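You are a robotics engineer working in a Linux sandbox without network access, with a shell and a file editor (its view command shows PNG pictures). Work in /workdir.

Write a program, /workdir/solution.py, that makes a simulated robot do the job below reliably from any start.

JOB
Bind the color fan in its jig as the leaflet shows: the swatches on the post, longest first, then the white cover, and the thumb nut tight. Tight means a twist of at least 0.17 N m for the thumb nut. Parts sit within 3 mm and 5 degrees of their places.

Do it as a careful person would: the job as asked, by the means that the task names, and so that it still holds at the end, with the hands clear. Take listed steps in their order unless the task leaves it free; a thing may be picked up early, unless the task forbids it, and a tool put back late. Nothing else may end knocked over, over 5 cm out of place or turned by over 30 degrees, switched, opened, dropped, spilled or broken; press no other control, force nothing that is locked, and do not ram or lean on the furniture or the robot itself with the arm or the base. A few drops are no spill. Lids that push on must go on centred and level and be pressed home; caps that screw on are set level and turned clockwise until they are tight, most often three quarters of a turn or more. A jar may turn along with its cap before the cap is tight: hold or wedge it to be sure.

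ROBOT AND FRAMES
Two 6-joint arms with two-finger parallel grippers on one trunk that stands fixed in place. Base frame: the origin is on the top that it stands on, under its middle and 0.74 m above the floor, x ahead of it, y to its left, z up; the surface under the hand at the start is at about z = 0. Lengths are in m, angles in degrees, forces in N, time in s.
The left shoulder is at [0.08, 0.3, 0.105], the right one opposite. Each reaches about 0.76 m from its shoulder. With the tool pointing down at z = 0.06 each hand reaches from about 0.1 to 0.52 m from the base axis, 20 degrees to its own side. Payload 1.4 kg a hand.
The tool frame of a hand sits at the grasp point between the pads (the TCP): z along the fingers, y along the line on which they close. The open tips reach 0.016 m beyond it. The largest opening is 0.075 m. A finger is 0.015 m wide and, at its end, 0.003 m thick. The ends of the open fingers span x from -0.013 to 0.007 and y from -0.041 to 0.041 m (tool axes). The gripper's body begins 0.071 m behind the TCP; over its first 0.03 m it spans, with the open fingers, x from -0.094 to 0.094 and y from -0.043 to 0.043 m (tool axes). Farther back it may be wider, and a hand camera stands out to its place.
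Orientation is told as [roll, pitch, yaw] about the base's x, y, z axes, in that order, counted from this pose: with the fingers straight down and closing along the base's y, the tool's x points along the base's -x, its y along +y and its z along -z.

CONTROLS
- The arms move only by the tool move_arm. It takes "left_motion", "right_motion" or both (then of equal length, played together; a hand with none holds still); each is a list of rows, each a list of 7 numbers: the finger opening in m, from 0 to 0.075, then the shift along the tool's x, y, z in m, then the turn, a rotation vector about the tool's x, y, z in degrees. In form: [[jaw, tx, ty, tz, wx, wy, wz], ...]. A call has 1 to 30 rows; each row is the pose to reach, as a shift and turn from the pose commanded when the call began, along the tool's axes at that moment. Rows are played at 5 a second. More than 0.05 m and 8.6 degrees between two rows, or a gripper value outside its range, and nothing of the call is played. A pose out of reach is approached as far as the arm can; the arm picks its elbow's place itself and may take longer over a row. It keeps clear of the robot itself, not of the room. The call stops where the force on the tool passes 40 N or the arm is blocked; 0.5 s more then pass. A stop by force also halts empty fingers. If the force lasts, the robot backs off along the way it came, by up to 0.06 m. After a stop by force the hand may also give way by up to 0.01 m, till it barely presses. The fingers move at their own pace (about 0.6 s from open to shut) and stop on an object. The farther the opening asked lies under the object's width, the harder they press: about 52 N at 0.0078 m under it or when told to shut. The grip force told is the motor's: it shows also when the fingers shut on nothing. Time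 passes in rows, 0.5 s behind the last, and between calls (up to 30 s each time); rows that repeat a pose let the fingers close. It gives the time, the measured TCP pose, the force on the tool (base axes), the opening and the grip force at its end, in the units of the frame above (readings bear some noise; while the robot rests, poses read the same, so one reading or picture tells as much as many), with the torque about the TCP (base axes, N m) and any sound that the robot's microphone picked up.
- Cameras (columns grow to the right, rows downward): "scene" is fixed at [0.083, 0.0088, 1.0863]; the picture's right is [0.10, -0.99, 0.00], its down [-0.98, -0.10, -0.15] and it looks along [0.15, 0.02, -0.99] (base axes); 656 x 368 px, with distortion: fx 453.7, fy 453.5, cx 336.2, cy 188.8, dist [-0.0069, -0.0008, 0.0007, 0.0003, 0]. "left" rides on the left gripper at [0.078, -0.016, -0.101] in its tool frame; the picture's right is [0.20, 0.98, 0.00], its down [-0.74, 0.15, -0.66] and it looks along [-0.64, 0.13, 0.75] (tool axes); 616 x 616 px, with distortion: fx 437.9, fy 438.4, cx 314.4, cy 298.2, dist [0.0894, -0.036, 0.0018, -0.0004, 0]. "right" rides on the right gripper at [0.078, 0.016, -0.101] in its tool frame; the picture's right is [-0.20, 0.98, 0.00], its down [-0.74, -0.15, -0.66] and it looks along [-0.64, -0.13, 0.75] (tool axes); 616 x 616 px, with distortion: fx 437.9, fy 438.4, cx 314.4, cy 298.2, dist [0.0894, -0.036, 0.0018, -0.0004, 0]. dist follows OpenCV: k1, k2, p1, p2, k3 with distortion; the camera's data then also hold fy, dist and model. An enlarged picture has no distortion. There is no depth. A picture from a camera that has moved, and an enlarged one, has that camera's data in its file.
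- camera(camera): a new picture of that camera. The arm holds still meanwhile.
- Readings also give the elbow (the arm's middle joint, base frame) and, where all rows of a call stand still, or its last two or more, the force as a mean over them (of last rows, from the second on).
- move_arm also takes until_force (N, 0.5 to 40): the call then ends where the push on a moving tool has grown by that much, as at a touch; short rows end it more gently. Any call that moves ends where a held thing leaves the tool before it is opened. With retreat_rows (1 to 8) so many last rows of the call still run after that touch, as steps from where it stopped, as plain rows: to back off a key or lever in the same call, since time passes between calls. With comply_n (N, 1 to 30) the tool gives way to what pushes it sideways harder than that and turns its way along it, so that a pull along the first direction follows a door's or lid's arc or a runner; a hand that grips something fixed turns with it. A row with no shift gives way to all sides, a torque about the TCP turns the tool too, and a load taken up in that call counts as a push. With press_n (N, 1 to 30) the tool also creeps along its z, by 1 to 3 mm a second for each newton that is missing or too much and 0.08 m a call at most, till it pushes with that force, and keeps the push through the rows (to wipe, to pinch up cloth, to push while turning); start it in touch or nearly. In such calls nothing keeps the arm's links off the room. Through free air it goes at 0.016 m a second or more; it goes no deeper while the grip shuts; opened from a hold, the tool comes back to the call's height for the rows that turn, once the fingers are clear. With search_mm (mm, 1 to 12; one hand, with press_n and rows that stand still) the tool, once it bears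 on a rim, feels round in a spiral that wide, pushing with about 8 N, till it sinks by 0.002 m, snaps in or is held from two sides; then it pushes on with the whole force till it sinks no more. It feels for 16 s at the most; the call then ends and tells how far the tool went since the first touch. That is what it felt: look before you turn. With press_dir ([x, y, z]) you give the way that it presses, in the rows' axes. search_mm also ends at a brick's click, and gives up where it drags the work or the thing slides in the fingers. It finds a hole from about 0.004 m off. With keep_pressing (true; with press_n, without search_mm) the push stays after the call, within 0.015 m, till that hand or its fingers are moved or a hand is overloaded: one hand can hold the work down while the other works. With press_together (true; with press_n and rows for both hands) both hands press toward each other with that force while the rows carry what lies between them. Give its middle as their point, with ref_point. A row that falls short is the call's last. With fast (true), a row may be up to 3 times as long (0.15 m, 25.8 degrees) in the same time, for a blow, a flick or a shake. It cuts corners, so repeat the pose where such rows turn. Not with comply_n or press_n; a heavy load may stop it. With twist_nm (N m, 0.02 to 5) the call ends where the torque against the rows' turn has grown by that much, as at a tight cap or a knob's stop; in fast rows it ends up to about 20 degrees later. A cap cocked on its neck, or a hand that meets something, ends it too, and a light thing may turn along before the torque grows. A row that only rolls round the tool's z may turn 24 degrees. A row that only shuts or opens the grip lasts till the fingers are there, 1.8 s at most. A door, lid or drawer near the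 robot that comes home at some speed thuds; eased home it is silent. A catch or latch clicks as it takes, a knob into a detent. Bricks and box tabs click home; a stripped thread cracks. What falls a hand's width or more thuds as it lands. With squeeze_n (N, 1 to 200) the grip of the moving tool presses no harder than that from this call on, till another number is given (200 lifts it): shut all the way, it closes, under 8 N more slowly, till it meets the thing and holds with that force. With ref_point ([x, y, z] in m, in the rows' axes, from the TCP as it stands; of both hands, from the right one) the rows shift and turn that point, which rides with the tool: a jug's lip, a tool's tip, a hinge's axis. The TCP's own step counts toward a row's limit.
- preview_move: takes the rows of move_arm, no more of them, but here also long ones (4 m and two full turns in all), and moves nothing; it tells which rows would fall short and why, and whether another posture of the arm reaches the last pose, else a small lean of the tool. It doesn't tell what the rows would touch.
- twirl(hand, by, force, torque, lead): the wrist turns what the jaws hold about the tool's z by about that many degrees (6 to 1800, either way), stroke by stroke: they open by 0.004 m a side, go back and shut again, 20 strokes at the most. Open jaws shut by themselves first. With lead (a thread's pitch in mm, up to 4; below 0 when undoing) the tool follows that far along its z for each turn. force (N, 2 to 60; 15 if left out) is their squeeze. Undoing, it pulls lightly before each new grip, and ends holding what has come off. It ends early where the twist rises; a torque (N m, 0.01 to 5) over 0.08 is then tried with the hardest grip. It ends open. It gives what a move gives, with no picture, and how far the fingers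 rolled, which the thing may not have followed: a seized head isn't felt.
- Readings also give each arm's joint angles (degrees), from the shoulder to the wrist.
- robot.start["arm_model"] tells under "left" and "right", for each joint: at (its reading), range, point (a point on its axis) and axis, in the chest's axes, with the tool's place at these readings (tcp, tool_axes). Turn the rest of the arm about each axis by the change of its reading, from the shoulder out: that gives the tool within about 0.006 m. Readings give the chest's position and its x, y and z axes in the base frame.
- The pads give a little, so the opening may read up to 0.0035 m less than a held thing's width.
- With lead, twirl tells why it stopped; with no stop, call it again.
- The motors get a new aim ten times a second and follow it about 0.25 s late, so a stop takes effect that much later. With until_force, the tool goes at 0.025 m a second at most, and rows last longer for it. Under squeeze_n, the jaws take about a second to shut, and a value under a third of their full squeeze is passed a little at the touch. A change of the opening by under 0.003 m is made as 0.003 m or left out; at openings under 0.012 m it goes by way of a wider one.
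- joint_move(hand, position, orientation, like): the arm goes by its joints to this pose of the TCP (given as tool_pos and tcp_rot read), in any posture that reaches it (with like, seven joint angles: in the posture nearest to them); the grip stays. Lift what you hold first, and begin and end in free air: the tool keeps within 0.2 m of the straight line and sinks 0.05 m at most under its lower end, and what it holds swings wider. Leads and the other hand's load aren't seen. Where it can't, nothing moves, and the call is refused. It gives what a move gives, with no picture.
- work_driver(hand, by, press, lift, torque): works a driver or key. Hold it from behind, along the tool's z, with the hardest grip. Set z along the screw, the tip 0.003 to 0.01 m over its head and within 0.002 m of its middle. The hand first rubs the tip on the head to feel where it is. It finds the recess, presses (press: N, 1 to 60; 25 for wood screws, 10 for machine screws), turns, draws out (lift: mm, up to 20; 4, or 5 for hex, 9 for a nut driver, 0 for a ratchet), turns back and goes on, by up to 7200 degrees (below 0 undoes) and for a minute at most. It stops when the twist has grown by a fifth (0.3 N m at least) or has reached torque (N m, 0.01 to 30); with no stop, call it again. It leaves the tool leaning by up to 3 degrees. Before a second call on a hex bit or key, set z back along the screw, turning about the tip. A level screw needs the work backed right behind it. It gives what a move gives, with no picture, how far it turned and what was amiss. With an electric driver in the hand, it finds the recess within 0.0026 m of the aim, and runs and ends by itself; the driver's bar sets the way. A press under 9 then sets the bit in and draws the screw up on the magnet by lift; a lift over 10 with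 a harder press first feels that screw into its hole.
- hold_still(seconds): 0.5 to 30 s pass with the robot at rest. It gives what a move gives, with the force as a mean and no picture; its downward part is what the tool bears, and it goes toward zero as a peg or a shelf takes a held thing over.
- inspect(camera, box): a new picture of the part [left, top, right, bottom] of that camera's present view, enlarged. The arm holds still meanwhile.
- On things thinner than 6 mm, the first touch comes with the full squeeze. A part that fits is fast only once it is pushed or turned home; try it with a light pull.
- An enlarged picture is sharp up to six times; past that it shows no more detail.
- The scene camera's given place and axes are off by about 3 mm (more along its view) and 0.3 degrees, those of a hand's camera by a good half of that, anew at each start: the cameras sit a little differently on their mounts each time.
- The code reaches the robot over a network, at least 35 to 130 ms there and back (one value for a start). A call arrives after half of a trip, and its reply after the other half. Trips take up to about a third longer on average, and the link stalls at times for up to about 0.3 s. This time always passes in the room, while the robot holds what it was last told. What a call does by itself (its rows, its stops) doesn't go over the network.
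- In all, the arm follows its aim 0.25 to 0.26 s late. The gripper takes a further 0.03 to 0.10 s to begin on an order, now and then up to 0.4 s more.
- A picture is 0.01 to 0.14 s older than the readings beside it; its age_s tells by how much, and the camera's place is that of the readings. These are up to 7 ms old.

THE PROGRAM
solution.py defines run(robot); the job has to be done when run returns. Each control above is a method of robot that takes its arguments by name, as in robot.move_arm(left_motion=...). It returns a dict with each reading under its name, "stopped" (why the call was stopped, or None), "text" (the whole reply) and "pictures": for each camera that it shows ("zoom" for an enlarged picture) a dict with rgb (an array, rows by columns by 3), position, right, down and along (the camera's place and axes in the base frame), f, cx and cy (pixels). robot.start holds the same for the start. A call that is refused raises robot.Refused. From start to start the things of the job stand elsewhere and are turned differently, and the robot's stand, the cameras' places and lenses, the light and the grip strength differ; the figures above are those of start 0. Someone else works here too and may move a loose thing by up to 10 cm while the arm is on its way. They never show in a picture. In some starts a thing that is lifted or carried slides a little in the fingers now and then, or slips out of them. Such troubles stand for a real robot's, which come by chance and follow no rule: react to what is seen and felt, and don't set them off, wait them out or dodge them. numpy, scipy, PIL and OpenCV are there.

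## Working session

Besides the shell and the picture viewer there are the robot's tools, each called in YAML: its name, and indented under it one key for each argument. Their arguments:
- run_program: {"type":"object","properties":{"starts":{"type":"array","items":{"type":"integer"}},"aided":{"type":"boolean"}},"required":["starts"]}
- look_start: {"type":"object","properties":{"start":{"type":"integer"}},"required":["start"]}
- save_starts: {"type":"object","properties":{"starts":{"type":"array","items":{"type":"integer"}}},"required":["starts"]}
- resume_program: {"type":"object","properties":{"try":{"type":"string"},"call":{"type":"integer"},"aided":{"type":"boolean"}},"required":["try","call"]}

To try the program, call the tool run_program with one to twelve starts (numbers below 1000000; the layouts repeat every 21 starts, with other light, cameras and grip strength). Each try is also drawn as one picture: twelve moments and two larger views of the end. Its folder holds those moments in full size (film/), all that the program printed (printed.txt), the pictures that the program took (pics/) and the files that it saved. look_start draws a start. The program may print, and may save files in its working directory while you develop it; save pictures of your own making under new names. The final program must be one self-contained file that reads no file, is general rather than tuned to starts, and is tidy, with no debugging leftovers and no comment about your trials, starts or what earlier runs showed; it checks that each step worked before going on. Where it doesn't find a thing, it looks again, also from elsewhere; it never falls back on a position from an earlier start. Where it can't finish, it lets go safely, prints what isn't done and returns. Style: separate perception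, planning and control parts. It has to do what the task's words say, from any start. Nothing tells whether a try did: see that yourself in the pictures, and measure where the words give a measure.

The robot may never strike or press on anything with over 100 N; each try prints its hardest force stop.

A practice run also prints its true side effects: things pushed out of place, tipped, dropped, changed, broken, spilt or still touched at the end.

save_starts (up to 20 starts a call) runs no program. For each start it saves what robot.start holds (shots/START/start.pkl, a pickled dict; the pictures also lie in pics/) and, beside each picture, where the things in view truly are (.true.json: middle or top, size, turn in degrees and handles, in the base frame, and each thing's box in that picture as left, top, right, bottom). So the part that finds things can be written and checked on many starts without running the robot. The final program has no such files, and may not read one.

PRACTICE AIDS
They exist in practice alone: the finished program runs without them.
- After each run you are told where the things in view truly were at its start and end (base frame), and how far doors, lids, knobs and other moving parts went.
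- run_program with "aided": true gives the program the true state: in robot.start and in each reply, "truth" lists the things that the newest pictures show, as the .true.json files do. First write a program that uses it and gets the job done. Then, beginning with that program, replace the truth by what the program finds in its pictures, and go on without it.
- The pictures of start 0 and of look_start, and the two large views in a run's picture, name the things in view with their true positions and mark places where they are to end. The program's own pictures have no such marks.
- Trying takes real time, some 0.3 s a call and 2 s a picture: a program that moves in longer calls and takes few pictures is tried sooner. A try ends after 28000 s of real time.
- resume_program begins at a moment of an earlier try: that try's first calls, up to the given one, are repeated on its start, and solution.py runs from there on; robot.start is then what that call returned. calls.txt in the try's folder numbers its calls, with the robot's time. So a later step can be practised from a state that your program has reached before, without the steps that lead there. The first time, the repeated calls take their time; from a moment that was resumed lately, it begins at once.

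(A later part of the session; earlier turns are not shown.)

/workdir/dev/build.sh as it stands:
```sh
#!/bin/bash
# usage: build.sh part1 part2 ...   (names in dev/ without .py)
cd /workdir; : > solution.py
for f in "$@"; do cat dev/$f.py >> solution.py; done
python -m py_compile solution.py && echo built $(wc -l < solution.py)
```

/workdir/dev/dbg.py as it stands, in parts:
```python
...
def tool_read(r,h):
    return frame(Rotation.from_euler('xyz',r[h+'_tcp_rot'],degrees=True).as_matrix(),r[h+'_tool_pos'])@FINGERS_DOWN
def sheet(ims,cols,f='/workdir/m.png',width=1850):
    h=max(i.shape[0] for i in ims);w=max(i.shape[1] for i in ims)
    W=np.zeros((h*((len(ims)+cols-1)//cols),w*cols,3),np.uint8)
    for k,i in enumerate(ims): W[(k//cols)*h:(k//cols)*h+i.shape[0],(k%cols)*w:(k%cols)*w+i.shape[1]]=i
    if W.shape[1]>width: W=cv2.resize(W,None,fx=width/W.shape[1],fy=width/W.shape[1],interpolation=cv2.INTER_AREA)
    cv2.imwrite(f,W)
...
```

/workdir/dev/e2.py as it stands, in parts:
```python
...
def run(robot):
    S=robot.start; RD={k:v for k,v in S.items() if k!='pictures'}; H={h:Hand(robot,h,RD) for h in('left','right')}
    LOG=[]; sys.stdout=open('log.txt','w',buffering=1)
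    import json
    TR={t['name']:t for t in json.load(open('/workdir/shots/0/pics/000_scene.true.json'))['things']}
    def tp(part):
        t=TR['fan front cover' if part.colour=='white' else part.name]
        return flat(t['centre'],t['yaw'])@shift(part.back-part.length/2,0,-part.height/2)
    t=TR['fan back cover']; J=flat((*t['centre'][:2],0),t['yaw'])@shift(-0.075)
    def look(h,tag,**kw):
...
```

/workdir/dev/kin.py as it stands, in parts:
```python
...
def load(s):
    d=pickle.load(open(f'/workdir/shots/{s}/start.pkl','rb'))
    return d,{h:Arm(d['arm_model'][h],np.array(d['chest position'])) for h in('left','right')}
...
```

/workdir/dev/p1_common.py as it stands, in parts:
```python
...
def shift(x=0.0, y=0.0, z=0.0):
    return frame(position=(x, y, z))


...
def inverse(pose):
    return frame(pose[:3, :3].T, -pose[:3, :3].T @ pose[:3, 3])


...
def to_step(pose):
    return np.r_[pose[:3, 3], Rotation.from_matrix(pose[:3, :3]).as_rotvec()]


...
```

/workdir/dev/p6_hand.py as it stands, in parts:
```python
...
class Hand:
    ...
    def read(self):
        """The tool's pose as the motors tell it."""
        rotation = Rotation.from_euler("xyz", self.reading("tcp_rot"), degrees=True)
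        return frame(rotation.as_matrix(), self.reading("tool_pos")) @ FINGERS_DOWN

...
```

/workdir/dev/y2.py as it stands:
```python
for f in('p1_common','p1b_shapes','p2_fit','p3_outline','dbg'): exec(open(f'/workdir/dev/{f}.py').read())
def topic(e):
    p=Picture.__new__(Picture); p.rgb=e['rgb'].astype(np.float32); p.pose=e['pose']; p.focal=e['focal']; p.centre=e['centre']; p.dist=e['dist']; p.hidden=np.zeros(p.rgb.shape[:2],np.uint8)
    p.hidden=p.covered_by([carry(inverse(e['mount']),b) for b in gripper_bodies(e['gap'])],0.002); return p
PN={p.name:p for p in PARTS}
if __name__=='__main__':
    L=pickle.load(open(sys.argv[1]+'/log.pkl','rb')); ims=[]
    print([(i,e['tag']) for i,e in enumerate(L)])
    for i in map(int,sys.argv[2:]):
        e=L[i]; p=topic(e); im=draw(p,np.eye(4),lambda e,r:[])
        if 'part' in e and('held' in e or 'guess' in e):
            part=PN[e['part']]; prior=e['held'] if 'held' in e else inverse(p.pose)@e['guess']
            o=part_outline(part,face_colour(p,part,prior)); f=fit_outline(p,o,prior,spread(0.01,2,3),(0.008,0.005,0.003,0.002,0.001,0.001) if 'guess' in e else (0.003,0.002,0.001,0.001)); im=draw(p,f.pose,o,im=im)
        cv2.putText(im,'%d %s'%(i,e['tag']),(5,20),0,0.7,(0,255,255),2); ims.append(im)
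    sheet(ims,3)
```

View /workdir/m.png

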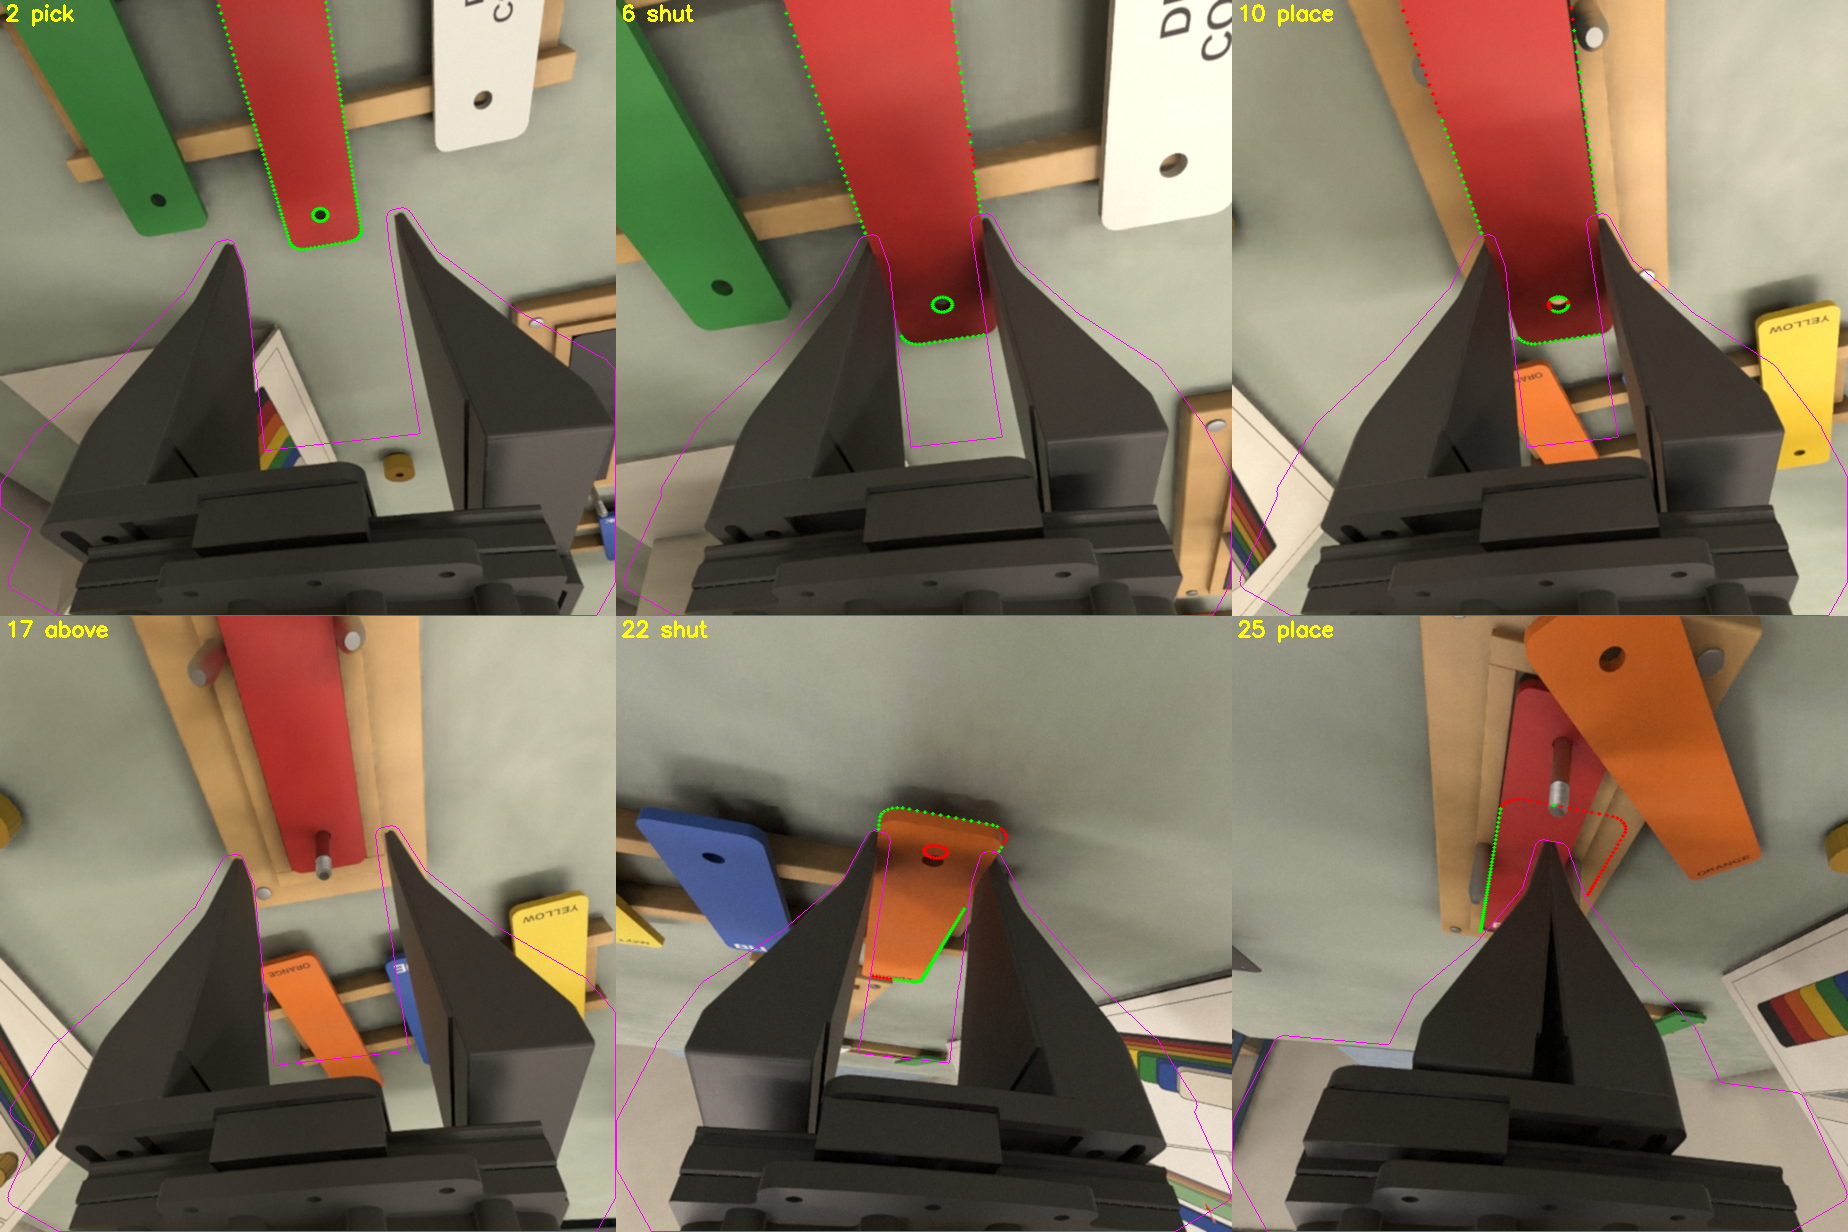

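```bash
cd /workdir && ls runs/009_start0 runs/009_start0/film; sed -n 55,80p runs/009_start0/calls.txt | cut -c1-260; python dev/y2.py runs/009_start0 13 14 15 16 23 24 >/dev/null
```

```text
runs/009_start0:
calls.txt
film
film.png
log.pkl
log.txt
pics
printed.txt
solution.py

runs/009_start0/film:
00_0s.png
01_14s.png
02_25s.png
03_35s.png
04_47s.png
05_59s.png
06_77s.png
07_89s.png
08_101s.png
09_112s.png
10_125s.png
11_137s.png
55 54.8 s move_arm
56 55.6 s move_arm
57 56.3 s move_arm
58 57.1 s move_arm
59 57.9 s move_arm
60 58.6 s move_arm
61 59.4 s move_arm
62 60.3 s move_arm
63 61.1 s move_arm
64 61.2 s camera
65 62.1 s move_arm
66 62.9 s move_arm
67 63.0 s camera
68 63.8 s move_arm
69 64.6 s move_arm
70 65.3 s move_arm
71 65.4 s camera
72 66.6 s move_arm
73 66.7 s camera
74 68.1 s move_arm
75 68.2 s camera
76 70.1 s move_arm
77 70.1 s camera
78 71.9 s move_arm
79 72.0 s camera
80 73.5 s move_arm
```

View /workdir/m.png

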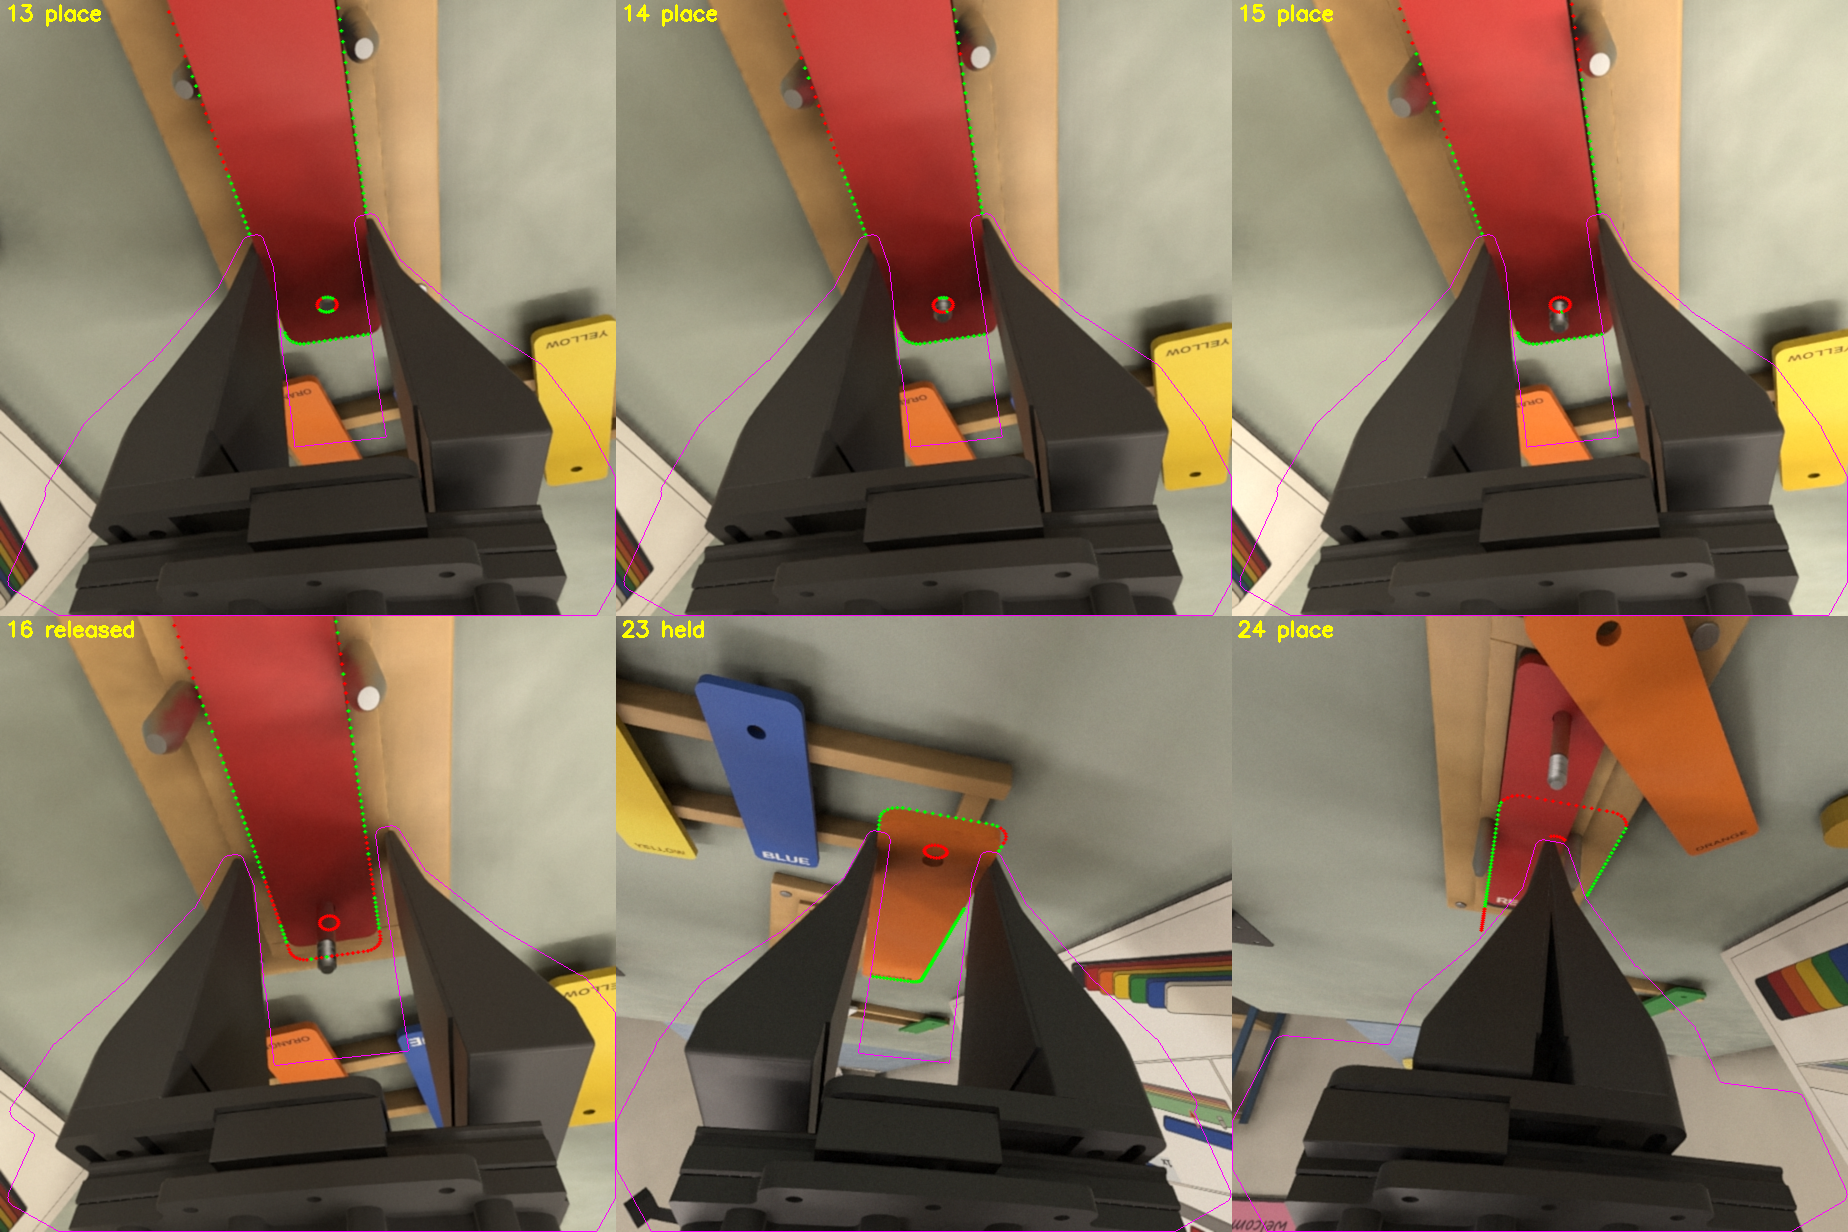

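```bash
cd /workdir && cat >> dev/dbg.py <<'E'
class Spy:
    def __init__(s,robot,f='calls.log'): s.r=robot; s.start=robot.start; s.Refused=robot.Refused; s.f=open(f,'w',buffering=1); s.n=0
    def __getattr__(s,name):
        def call(**kw):
            s.n+=1; r=getattr(s.r,name)(**kw)
            side='left' if ('left_motion' in kw or kw.get('hand')=='left') else 'right'
            if side+'_tool_pos' in r and name!='preview_move':
                m=kw.get(side+'_motion'); o={k:v for k,v in kw.items() if 'motion' not in k}
                a='' if m is None else '%dx jaw %.0f %s %s'%(len(m),m[-1][0]*1e3,(np.array(m[-1][1:4])*1e3).round(1).tolist(),np.round(m[-1][4:],1).tolist())
                print(s.n,'%.1f'%r['clock'],name,side[0],a,o or '','->',(np.array(r[side+'_tool_pos'])*1e3).round(1).tolist(),r[side+'_tcp_rot'],'F',r[side+'_force'],'T',r[side+'_wrist_torque'],'q',[r[side+'_joint angles'][i] for i in(0,1,3,4,5,6)],'%.1f'%(r[side+'_finger_gap']*1e3),r[side+'_grasp_force'],r['stopped'] or '',
                      ' | '.join(l for l in r['text'].split('\n') if not l.startswith(('clock','left_','right_','chest','left joints','right joints','stopped'))),file=s.f)
            else: print(s.n,name,kw if name!='preview_move' else r['text'],file=s.f)
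            return r
        return call
E
sed -i 's/^    S=robot.start; RD=/    robot=Spy(robot); S=robot.start; RD=/' dev/e2.py
dev/build.sh p1_common p1b_shapes p2_fit p3_outline p4_arm p6_hand dbg e2
```

```text
built 695
```

run_program:
  starts: [0]
  aided: true

```text
start 0: the program ran to its end; ended at 140 s after 162 calls; force stops 2, the hardest at 40 N; side effects: none; picture: runs/010_start0/film.png
truly, at the start (base frame, m): red swatch middle [0.441, -0.379, 0.014], turned -95.0 degrees; orange swatch middle [0.342, 0.127, 0.014], turned -81.0 degrees; yellow swatch middle [0.207, 0.106, 0.014], turned -81.0 degrees; green swatch middle [0.509, -0.385, 0.014], turned -95.0 degrees; blue swatch middle [0.274, 0.116, 0.014], turned -81.0 degrees; fan front cover middle [0.374, -0.373, 0.014], turned -95.0 degrees; thumb nut middle [0.456, -0.057, 0.008], turned 171.0 degrees; drying rest middle [0.441, -0.379, 0.006], turned -95.0 degrees; fan back cover middle [0.318, -0.1, 0.028], turned -90.0 degrees; drying rest middle [0.274, 0.116, 0.006], turned -81.0 degrees; fan leaflet middle [0.602, -0.032, 0.133], turned -93.0 degrees
truly, at the end (base frame, m): red swatch middle [0.318, -0.093, 0.016], turned -90.0 degrees; orange swatch middle [0.318, -0.092, 0.035], turned -92.0 degrees; yellow swatch middle [0.207, 0.106, 0.014], turned -81.0 degrees; green swatch middle [0.509, -0.385, 0.014], turned -95.0 degrees; blue swatch middle [0.274, 0.116, 0.014], turned -81.0 degrees; fan front cover middle [0.374, -0.373, 0.014], turned -95.0 degrees; thumb nut middle [0.456, -0.057, 0.008], turned 171.0 degrees; drying rest middle [0.441, -0.379, 0.006], turned -95.0 degrees; drying rest middle [0.274, 0.116, 0.006], turned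 -81.0 degrees; fan back cover middle [0.318, -0.1, 0.028], turned -90.0 degrees; fan leaflet middle [0.602, -0.032, 0.133], turned -93.0 degrees
```

```bash
cd /workdir && sed -n '8,18p;46,82p' runs/010_start0/calls.log | cut -c1-260 | sed 's/move_arm//; s/, / /g'; grep -n stopped runs/010_start0/calls.log | cut -c1-400
```

```text
8 camera {'camera': 'right'}
9 19.0  r 5x jaw 52 [-0.6 -2.2 42.9] [-0.4 1.4 0.1]  -> [446.5 -328.9 42.2] [1.6 -0.6 85.3] F [1.0 -0.2 1.6] T [0.06 0.03 0.02] q [1.8 29.5 86.1 65.9 89.2 -83.5] 52.2 0.1  
10 19.8  r 1x jaw 52 [1.0 1.4 2.0] [-0.4 0.3 0.2]  -> [445.1 -330.6 40.2] [1.9 -0.3 85.2] F [-5.1 0.1 0.3] T [-0.01 -0.09 -0.03] q [1.7 29.6 86.6 65.7 89.5 -83.5] 52.2 0.0  
11 20.7  r 1x jaw 52 [-0.8 0.2 -0.1] [-0.1 -0.0 0.1]  -> [444.7 -329.6 39.4] [2.1 -0.2 85.3] F [-1.6 -1.7 0.3] T [0.02 0.03 -0.02] q [1.9 29.7 86.6 65.8 89.5 -83.4] 52.2 0.1  
12 21.5  r 1x jaw 52 [0.1 -0.3 -0.9] [0.1 -0.1 0.2]  -> [444.5 -329.9 39.5] [2.1 -0.2 84.9] F [-0.8 -0.7 -0.7] T [0.01 0.01 0.0] q [1.9 29.7 86.6 65.8 89.5 -83.1] 52.2 0.1  
13 22.2  r 1x jaw 52 [-0.2 -0.4 -0.8] [0.1 -0.1 -0.2]  -> [444.9 -329.4 39.8] [2.0 -0.2 84.9] F [-2.1 -0.1 0.2] T [0.02 -0.04 0.0] q [1.9 29.7 86.5 65.8 89.5 -83.0] 52.2 0.1  
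14 23.0  r 1x jaw 52 [0.3 -0.1 -0.5] [0.0 -0.1 -0.2]  -> [445.6 -330.5 40.7] [1.9 -0.3 85.1] F [5.5 1.4 0.7] T [0.03 0.02 -0.08] q [1.8 29.7 86.3 65.9 89.5 -83.4] 52.2 0.1  
15 23.8  r 1x jaw 52 [-0.7 0.7 0.4] [-0.1 -0.0 -0.0]  -> [444.9 -329.4 39.7] [2.0 -0.2 85.3] F [1.7 0.0 -0.5] T [0.01 0.03 0.0] q [1.9 29.7 86.4 65.8 89.5 -83.3] 52.2 0.0  
16 24.5  r 1x jaw 52 [0.3 -0.1 -0.6] [0.0 -0.1 0.2]  -> [444.5 -329.3 39.5] [2.2 -0.6 85.2] F [0.4 0.7 -1.4] T [0.01 -0.04 -0.02] q [1.8 29.7 86.4 65.9 89.1 -83.4] 52.2 0.1  
17 25.3  r 1x jaw 52 [0.4 -0.5 -0.8] [0.2 0.3 0.1]  -> [445.5 -330.6 39.8] [1.9 -0.3 85.1] F [-6.0 0.2 -1.4] T [-0.06 -0.04 -0.09] q [1.7 29.7 86.5 65.7 89.5 -83.4] 52.2 0.0  
18 camera {'camera': 'right'}
46 48.0  r 1x jaw 0 [-0.7 -0.6 -1.1] [0.2 -0.2 0.1]  -> [320.5 -48.2 68.4] [2.9 -0.3 89.9] F [5.2 5.1 0.3] T [-0.09 0.01 0.07] q [47.6 29.6 80.0 72.1 87.6 -42.4] 32.9 52.1  
47 48.8  r 1x jaw 0 [0.3 1.0 1.9] [-0.1 0.3 -0.2]  -> [318.8 -48.6 66.4] [3.0 -0.1 90.2] F [-1.8 -2.1 -0.4] T [0.0 -0.05 0.01] q [47.8 29.5 80.7 71.7 87.7 -42.5] 32.9 52.1  
48 camera {'camera': 'right'}
49 49.9  r 2x jaw 0 [-0.2 -0.5 4.4] [-0.7 0.1 -0.1]  -> [319.3 -48.2 64.8] [3.2 -0.3 90.2] F [0.4 1.5 0.6] T [-0.05 0.0 -0.03] q [47.7 29.7 80.7 71.5 87.5 -42.6] 32.9 51.7  
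50 50.7  r 1x jaw 0 [0.2 0.1 2.8] [-0.5 0.3 -0.1]  -> [319.2 -48.6 62.1] [3.8 0.0 90.3] F [2.1 3.9 0.5] T [-0.06 -0.01 -0.07] q [47.6 30.3 80.5 71.8 87.2 -42.8] 32.9 51.8  
51 camera {'camera': 'right'}
52 51.6  r 1x jaw 0 [0.4 -0.6 1.5] [0.4 0.2 0.4]  -> [320.2 -48.9 61.2] [3.5 0.2 90.3] F [-2.0 -0.8 1.3] T [0.0 0.05 -0.03] q [47.6 30.4 80.6 71.5 87.6 -42.8] 32.9 52.0  
53 52.3  r 1x jaw 0 [0.0 0.5 0.6] [0.1 -0.0 0.4]  -> [319.5 -48.5 59.2] [3.5 0.1 90.0] F [2.5 3.2 1.3] T [-0.02 0.02 0.02] q [47.7 30.3 81.2 70.9 87.5 -42.4] 32.9 52.0  
54 53.1  r 1x jaw 0 [0.5 -0.1 -1.4] [0.1 0.1 0.1]  -> [319.3 -49.2 59.3] [3.6 0.2 90.0] F [-0.7 -1.3 -0.1] T [0.03 -0.01 0.02] q [47.6 30.4 81.1 71.1 87.5 -42.4] 32.9 52.4  
55 53.9  r 1x jaw 0 [-0.2 -0.3 -1.3] [0.2 -0.0 0.1]  -> [320.4 -49.2 60.9] [3.1 0.4 89.5] F [1.1 2.0 -1.1] T [0.01 -0.06 -0.06] q [47.7 30.3 80.8 71.2 88.0 -41.9] 32.9 51.8  
56 54.6  r 1x jaw 0 [-0.2 0.7 0.4] [-0.3 -0.2 -0.4]  -> [319.2 -49.1 60.8] [3.5 0.4 90.0] F [-1.3 -0.8 -1.2] T [0.02 -0.02 -0.02] q [47.7 30.4 80.8 71.5 87.7 -42.3] 32.9 52.4  
57 55.4  r 1x jaw 0 [-0.2 -0.5 0.2] [0.1 -0.2 0.1]  -> [319.5 -48.7 59.9] [3.5 -0.1 89.8] F [2.1 1.7 0.5] T [-0.01 0.01 -0.05] q [47.6 30.2 81.1 70.9 87.4 -42.3] 32.9 52.0  
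58 56.2  r 1x jaw 0 [0.2 -0.1 -0.7] [0.1 0.3 -0.1]  -> [319.8 -49.3 61.8] [3.5 0.3 89.8] F [-1.9 -1.0 -0.6] T [0.05 0.01 -0.02] q [47.6 30.4 80.5 71.7 87.6 -42.3] 32.9 51.7  
59 56.9  r 1x jaw 0 [-0.4 0.1 1.2] [0.1 -0.1 -0.1]  -> [319.4 -48.2 59.4] [3.2 0.2 90.0] F [2.3 1.8 0.8] T [0.02 0.05 0.03] q [47.8 30.3 81.2 70.8 87.7 -42.3] 32.9 51.7  
60 57.7  r 1x jaw 0 [0.8 -0.2 -1.2] [-0.2 -0.0 0.1]  -> [319.8 -49.6 59.9] [3.4 0.3 89.9] F [-2.2 -0.7 -2.2] T [0.08 -0.04 -0.02] q [47.6 30.3 81.1 71.1 87.7 -42.3] 32.9 52.1  
61 camera {'camera': 'right'}
62 58.6  r 1x jaw 0 [-1.6 0.0 0.1] [-0.0 -0.4 -0.3]  -> [319.8 -47.9 60.5] [3.5 -0.1 90.3] F [-0.4 -0.5 -1.3] T [0.03 0.01 0.01] q [47.7 30.3 80.9 71.2 87.4 -42.7] 32.9 52.1  
63 59.4  r 1x jaw 0 [0.1 -0.0 0.7] [0.0 -0.0 0.1]  -> [319.7 -47.5 60.2] [3.5 -0.1 90.4] F [-0.7 -1.1 -0.6] T [0.03 -0.05 0.03] q [47.7 30.3 80.9 71.1 87.4 -42.7] 32.9 51.9  
64 60.1  r 1x jaw 0 [0.5 -0.1 0.4] [0.0 -0.0 0.2]  -> [320.4 -47.9 59.4] [3.6 -0.4 89.9] F [4.7 5.4 0.5] T [-0.01 -0.03 -0.05] q [47.4 30.2 81.2 70.7 87.1 -42.6] 32.9 52.2  
65 60.9  r 1x jaw 0 [0.1 0.7 -0.4] [0.1 0.3 -0.3]  -> [319.0 -48.2 60.8] [3.5 0.0 90.2] F [-2.4 -3.2 -0.1] T [0.04 0.01 0.04] q [47.7 30.2 81.0 71.2 87.4 -42.5] 32.9 51.7  
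66 61.7  r 1x jaw 0 [-0.2 -0.8 1.0] [0.0 -0.1 0.0]  -> [320.5 -47.5 59.5] [3.1 -0.3 90.2] F [0.9 1.2 0.4] T [0.01 0.03 0.03] q [47.7 30.1 81.3 70.5 87.5 -42.5] 32.9 52.4  
67 62.4  r 1x jaw 0 [0.5 0.7 -0.3] [-0.4 0.2 0.0]  -> [319.7 -49.1 59.0] [3.4 -0.2 90.0] F [4.9 6.5 0.6] T [-0.01 -0.11 -0.05] q [47.5 30.0 81.6 70.5 87.3 -42.6] 32.9 52.6  
68 63.2  r 1x jaw 0 [-1.1 -0.0 -0.8] [-0.1 0.1 -0.2]  -> [319.8 -47.9 61.4] [3.4 -0.2 90.2] F [-2.5 -1.4 0.0] T [-0.02 -0.04 0.0] q [47.7 30.2 80.9 71.1 87.4 -42.5] 32.9 51.6  
69 64.0  r 1x jaw 0 [0.1 -0.1 1.6] [-0.1 0.1 0.0]  -> [320.1 -47.7 60.9] [3.4 -0.2 90.1] F [-0.5 -0.1 -0.1] T [-0.03 -0.04 0.0] q [47.6 30.2 80.9 71.0 87.4 -42.5] 32.9 52.4  
70 64.7  r 1x jaw 0 [0.3 0.3 1.1] [-0.1 0.1 -0.1]  -> [319.7 -47.6 59.5] [3.3 -0.2 90.2] F [-0.1 0.2 -0.1] T [-0.04 0.03 -0.02] q [47.7 30.2 81.2 70.7 87.4 -42.5] 32.9 52.0  
71 camera {'camera': 'right'}
72 66.0  r 3x jaw 0 [-0.6 -0.5 9.2] [-0.5 -0.5 -0.3]  -> [319.6 -48.1 52.0] [3.7 -0.2 90.4] F [0.4 0.7 0.3] T [-0.08 0.01 -0.05] q [47.6 30.6 82.4 69.4 87.2 -42.9] 32.9 52.0  
73 camera {'camera': 'right'}
74 67.4  r 3x jaw 0 [-0.2 -0.9 11.1] [-0.0 -0.8 0.2]  -> [318.8 -47.9 47.7] [3.7 -0.9 90.3] F [1.9 1.4 5.4] T [0.11 -0.02 0.01] q [47.5 30.1 84.0 67.7 86.7 -42.9] 32.9 52.0  
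75 camera {'camera': 'right'}
76 69.1  r 5x jaw 0 [1.1 -1.9 19.1] [0.1 0.5 0.5]  -> [319.0 -48.2 46.8] [3.2 -1.3 90.0] F [-0.1 0.2 13.0] T [0.19 0.01 0.1] q [47.4 29.6 84.9 66.7 86.8 -42.6] 32.9 52.0  
77 camera {'camera': 'right'}
78 70.2  r 3x jaw 46 [0.0 0.0 0.0] [0.0 0.0 0.0]  -> [317.3 -49.9 33.0] [3.6 -0.6 90.2] F [-0.4 0.9 -0.9] T [-0.02 0.01 0.01] q [47.5 30.4 87.0 64.6 86.9 -42.7] 45.9 0.1 stopped in row 1 (right hand): the force on the tool passed its l
79 camera {'camera': 'right'}
80 71.9  r 5x jaw 46 [-0.7 2.9 -49.9] [-0.0 0.0 0.0]  -> [318.4 -50.4 78.1] [3.8 -0.5 90.1] F [-4.6 -4.2 -4.0] T [0.05 -0.05 -0.02] q [47.3 29.1 78.5 74.5 86.9 -42.8] 45.9 0.1  stops so far: 1 the hardest at 40 N
81 camera {'camera': 'right'}
82 75.5  r 15x jaw 46 [292.1 18.2 -65.7] [7.6 -6.5 99.8]  -> [305.2 -342.7 143.5] [0.4 -5.4 -9.6] F [4.1 -0.1 3.1] T [-0.01 0.03 0.06] q [-10.1 -0.3 100.0 74.9 89.6 -0.5] 45.9 0.1  stops so far: 1 the hardest at 40 N
78:78 70.2 move_arm r 3x jaw 46 [0.0, 0.0, 0.0] [0.0, 0.0, 0.0]  -> [317.3, -49.9, 33.0] [3.6, -0.6, 90.2] F [-0.4, 0.9, -0.9] T [-0.02, 0.01, 0.01] q [47.5, 30.4, 87.0, 64.6, 86.9, -42.7] 45.9 0.1 stopped in row 1 (right hand): the force on the tool passed its limit at 40 N (the readings are from after the stop); the commanded pose is now the measured one stops so far: 1, the hardest at 40 N
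158:158 135.0 move_arm l 3x jaw 46 [0.0, 0.0, 0.0] [0.0, 0.0, 0.0]  -> [312.7, -40.7, 38.4] [-1.4, -29.0, -89.5] F [1.6, 0.3, 0.2] T [0.0, 0.01, 0.01] q [49.3, 23.3, 97.4, 37.2, 70.7, -36.7] 46.2 0.0 stopped in row 1 (left hand): the force on the tool passed its limit at 40 N (the readings are from after the stop); the commanded pose is now the measured one stops so far: 2, the hardest at 40 N
```

```bash
cd /workdir && grep -A0 'in hand' runs/010_start0/log.txt | cut -c1-200; sed -n '148,162p' runs/010_start0/calls.log | cut -c1-200 | sed 's/move_arm//; s/, / /g'; python - <<'E'
exec(open('/workdir/dev/y2.py').read().split('if __name')[0])
ims=[]
L=[e for e in pickle.load(open('/workdir/runs/005_start0/log.pkl','rb'))+pickle.load(open('/workdir/runs/005_start2/log.pkl','rb')) if e['tag'] in('Lz',)]
print(len(L))
for e in L[::2][:4]: ims.append(e['pic']['rgb'][...,::-1])
L=pickle.load(open('/workdir/runs/010_start0/log.pkl','rb'))
for i in(-2,-1): ims.append(cv2.resize(L[i]['rgb'][80:388,150:458,::-1],None,fx=2,fy=2,interpolation=cv2.INTER_CUBIC))
sheet(ims,3)
E
```

```text
in hand [ -0.10  -0.86  -0.23 |  0.62  0.03  0.18] 0.86 on jig [  0.50  -0.03  70.28 |  0.49  0.25 -0.15] 1.00 jig [ -0.58  -0.34  -0.25 |  0.07 -0.10 -0.10] [-4.4, -6.0, -2.1]
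--
in hand [ -0.20  -0.70  -0.36 |  1.06  0.13  0.01] 0.86 on jig [  0.19  -0.09  54.51 |  0.72  0.10 -0.11] 1.00 jig [ -0.75  -0.94  -0.08 | -0.22 -0.07 -0.10] [-1.8, -2.1, -0.4]
--
in hand [ -0.63  -0.71  -0.83 |  0.75  0.49  0.33] 0.75 on jig [ -0.36  -0.70  49.55 | -0.39  0.16  0.41] 1.00 jig [ -0.75  -0.12  -0.04 | -0.22  0.10 -0.19] [2.1, 3.9, 0.5]
--
in hand [  0.32  -0.99   0.17 |  0.80  0.08  0.15] 0.78 on jig [  1.70   0.15  47.95 |  0.06 -0.42 -0.28] 1.00 jig [ -0.75  -0.38   0.30 | -0.22  0.00 -0.09] [-2.2, -0.7, -2.2]
--
in hand [  1.20  -1.27   1.16 |  0.85 -0.46 -0.03] 0.79 on jig [  0.71   0.11  49.08 |  0.54 -0.46 -0.25] 1.00 jig [ -0.99  -1.12  -0.04 | -0.56 -0.01  0.01] [-0.1, 0.2, -0.1]
--
in hand [  0.43  -1.07   0.44 |  0.77 -0.65  0.13] 0.68 on jig [  0.37  -0.37  40.90 |  0.06 -0.77  0.22] 1.00 jig [ -0.98  -0.59  -0.13 | -0.56  0.09 -0.10] [0.4, 0.7, 0.3]
--
in hand [ -0.40  -0.90  -0.40 |  0.65 -0.09  0.46] 0.61 on jig [ -0.80  -1.13  36.40 | -0.07  0.48  0.49] 1.00 jig [ -0.99  -0.40  -0.50 | -0.56  0.11 -0.12] [1.9, 1.4, 5.4]
--
in hand [ -0.56  -0.90  -0.54 |  0.76 -0.06  0.42] 0.65 on jig [ -0.73  -0.94  36.19 |  0.55  0.96  0.22] 1.00 jig [ -0.99  -0.18  -1.11 | -0.57  0.07 -0.20] [-0.1, 0.2, 13.0]
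--
in hand [  0.40  -1.18   1.58 | -0.09 -0.22  0.75] 0.70 on jig [  0.21  -0.39  67.79 | -0.23 -0.14 -0.19] 1.00 jig [ -0.71   0.08   0.70 |  0.10 -0.02  0.06] [-5.9, 6.0, -2.7]
--
in hand [  1.07  -1.19   1.09 | -0.09 -0.33  0.85] 0.69 on jig [  0.66  -0.25  53.23 | -0.14 -0.06 -0.08] 1.00 jig [  0.03  -1.01   1.35 |  0.10 -0.20 -0.01] [4.9, -4.5, 0.6]
--
in hand [  1.68  -1.15   0.69 |  0.08 -0.43  0.90] 0.72 on jig [  1.03  -0.27  50.02 |  0.07 -0.13 -0.00] 1.00 jig [ -0.43  -0.32   1.19 |  0.24 -0.14  0.06] [0.2, -1.1, 0.4]
--
in hand [  1.04  -1.12   1.13 |  0.10 -0.32  0.73] 0.72 on jig [ -1.12  -0.69  47.47 |  0.03  0.29 -0.34] 0.99 jig [ -0.52   0.06   1.37 |  0.19 -0.14  0.07] [-0.1, -0.8, -0.2]
--
in hand [  1.55  -1.15   0.77 | -0.18 -0.40  0.83] 0.70 on jig [  1.02   1.00  48.44 | -0.26 -0.36  0.06] 1.00 jig [ -0.70   0.01   1.05 |  0.21 -0.07  0.10] [1.4, -0.8, -0.2]
--
in hand [  0.63  -1.11   1.41 | -0.04 -0.23  0.64] 0.70 on jig [ -0.82   0.78  46.10 |  0.15  0.13 -0.11] 1.00 jig [ -0.22  -0.45   0.73 |  0.21 -0.08 -0.02] [2.1, -2.1, 3.2]
--
in hand [  1.53  -1.32   0.81 |  0.07 -0.35  0.97] 0.72 on jig [  0.83   1.03  45.42 |  1.02 -1.10  0.59] 1.00 jig [ -0.12  -0.90  -0.21 |  0.17 -0.08  0.03] [1.1, -0.1, 10.6]
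--
in hand [  0.27  -1.49   1.73 | -0.09  0.41  0.82] 0.71 on jig [  0.11   1.58  46.07 |  0.86 -1.11  0.41] 1.00 jig [  0.24  -1.54  -1.95 |  0.07 -0.02 -0.07] [-5.0, 6.2, 15.3]
148 127.3  l 1x jaw 0 [-0.4 -0.2 -0.3] [0.1 0.0 0.0]  -> [312.2 -37.5 65.9] [-0.9 -28.1 -90.0] F [-0.9 0.7 0.3] T [0.02 0.0 0.02] q [49.5 21.6 93.2 43.7 71.5 -37.2] 33.3 52.0 
149 128.0  l 1x jaw 0 [-0.6 -0.6 -0.2] [0.1 0.0 0.0]  -> [310.6 -38.3 67.5] [-1.4 -28.3 -90.2] F [-3.4 3.1 -1.4] T [-0.07 -0.01 -0.01] q [49.5 21.7 92.8 44.2 70.8 -37.5] 33.3 
150 128.8  l 1x jaw 0 [0.9 1.1 0.8] [-0.5 0.2 -0.1]  -> [312.6 -38.3 66.9] [-0.9 -28.3 -90.1] F [1.4 -0.8 -0.2] T [0.0 0.0 -0.02] q [49.4 21.6 93.0 43.7 71.3 -37.3] 33.3 52.1 
151 camera {'camera': 'left'}
152 130.1  l 3x jaw 0 [4.8 -0.9 7.1] [-0.2 0.4 0.1]  -> [311.8 -37.9 63.5] [-0.6 -28.0 -90.3] F [2.1 -2.1 3.2] T [0.18 0.06 0.03] q [49.6 21.7 93.7 43.1 71.7 -37.3] 33.3 52.2 
153 camera {'camera': 'left'}
154 131.8  l 5x jaw 0 [6.8 -0.5 14.6] [0.1 -0.1 -0.2]  -> [311.7 -38.5 62.7] [0.2 -29.1 -90.3] F [1.1 -0.1 10.6] T [0.25 0.07 -0.02] q [49.7 20.7 95.6 40.7 71.7 -36.8] 33.3 51
155 camera {'camera': 'left'}
156 134.0  l 7x jaw 0 [12.4 -0.8 21.3] [1.1 1.1 0.0]  -> [311.9 -39.3 60.9] [0.1 -29.8 -90.4] F [-5.0 6.2 15.3] T [0.46 0.05 0.05] q [49.5 20.6 96.3 39.7 71.1 -37.0] 33.3 52.3
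157 camera {'camera': 'left'}
158 135.0  l 3x jaw 46 [0.0 0.0 0.0] [0.0 0.0 0.0]  -> [312.7 -40.7 38.4] [-1.4 -29.0 -89.5] F [1.6 0.3 0.2] T [0.0 0.01 0.01] q [49.3 23.3 97.4 37.2 70.7 -36.7] 46.2 0.0 stop
159 camera {'camera': 'left'}
160 136.7  l 5x jaw 46 [-24.0 -1.2 -43.7] [0.0 0.0 -0.0]  -> [312.7 -40.2 81.7] [-1.7 -28.5 -89.5] F [-0.4 0.7 -0.7] T [-0.07 -0.03 -0.04] q [49.3 21.6 89.6 47.3 70.7 -36.9] 4
161 camera {'camera': 'left'}
162 140.4  l 15x jaw 46 [307.6 -11.1 -235.9] [-30.1 15.9 -96.1]  -> [304.9 341.7 145.5] [-0.4 -5.5 9.5] F [1.2 -0.6 0.0] T [0.07 -0.04 0.01] q [-9.9 -0.5 99.8 75.2 89.6 -0.4] 
8
```

View /workdir/m.png

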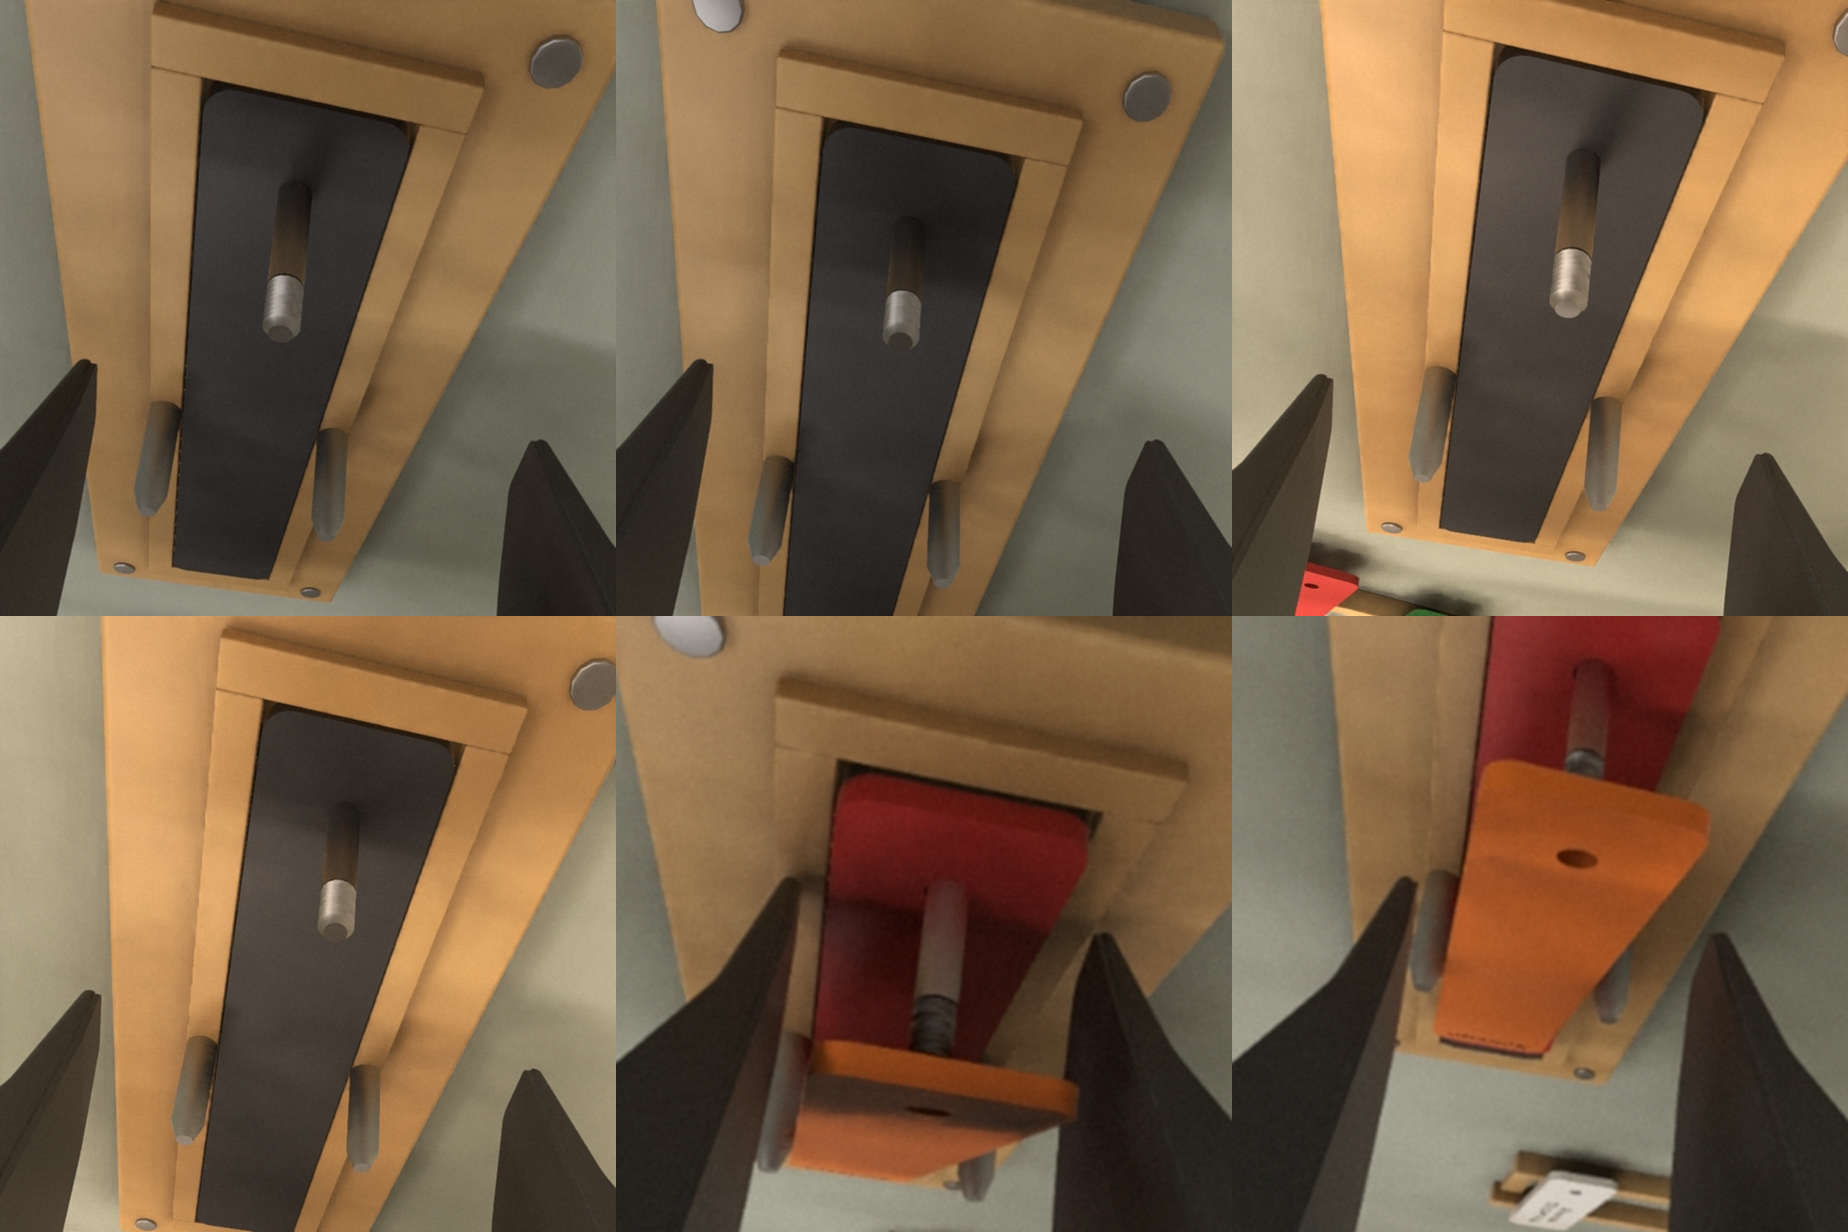

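```bash
cd /workdir && cat > dev/e3.py <<'E'
def run(robot):
    robot=Spy(robot); R=[robot.start]; sys.stdout=open('log.txt','w',buffering=1)
    T0=tool_read(R[0],'right'); down=(T0[:3,:3].T@np.array([0.0,0.0,-1.0])); down=[0,0,1]
    def mv(rows,**kw):
        R[0]=robot.move_arm(right_motion=[[0.0,*map(float,r)] for r in rows],**kw); return R[0]
    def to(T,n=1):
        s=to_step(inverse(tool_read(R[0],'right'))@T); s[3:]=np.degrees(s[3:]); mv([s*(i+1)/n for i in range(n)])
    z=lambda: (inverse(T0)@tool_read(R[0],'right'))[:3,3]*1e3
    for dx,dy,pn,sm in((0,0,4,2),(1.5,0,4,2),(0,-2,4,3),(-2,1,2,3),(0,0,2,1),(1,1,6,2)):
        to(T0@shift(dx/1e3,dy/1e3,0)); to(T0@shift(dx/1e3,dy/1e3,0)); print('start',dx,dy,pn,sm,z())
        for k in range(3):
            t=R[0]['clock']; r=mv([[0]*6]*2,press_n=pn,search_mm=sm); print('  ',z(),'%.1f'%(r['clock']-t),r['right_force'],r['stopped'])
            if z()[2]>28: break
        robot.camera(camera='right')
        to(T0@shift(z=-0.004),10); print(' up',z())
        if z()[2]>0:
            mv([[0,0,0,0,0,0]]*5); print(' up',z())
            if z()[2]>0: break
E
dev/build.sh p1_common p1b_shapes p2_fit p3_outline p4_arm p6_hand dbg e3
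```

```text
built 661
```

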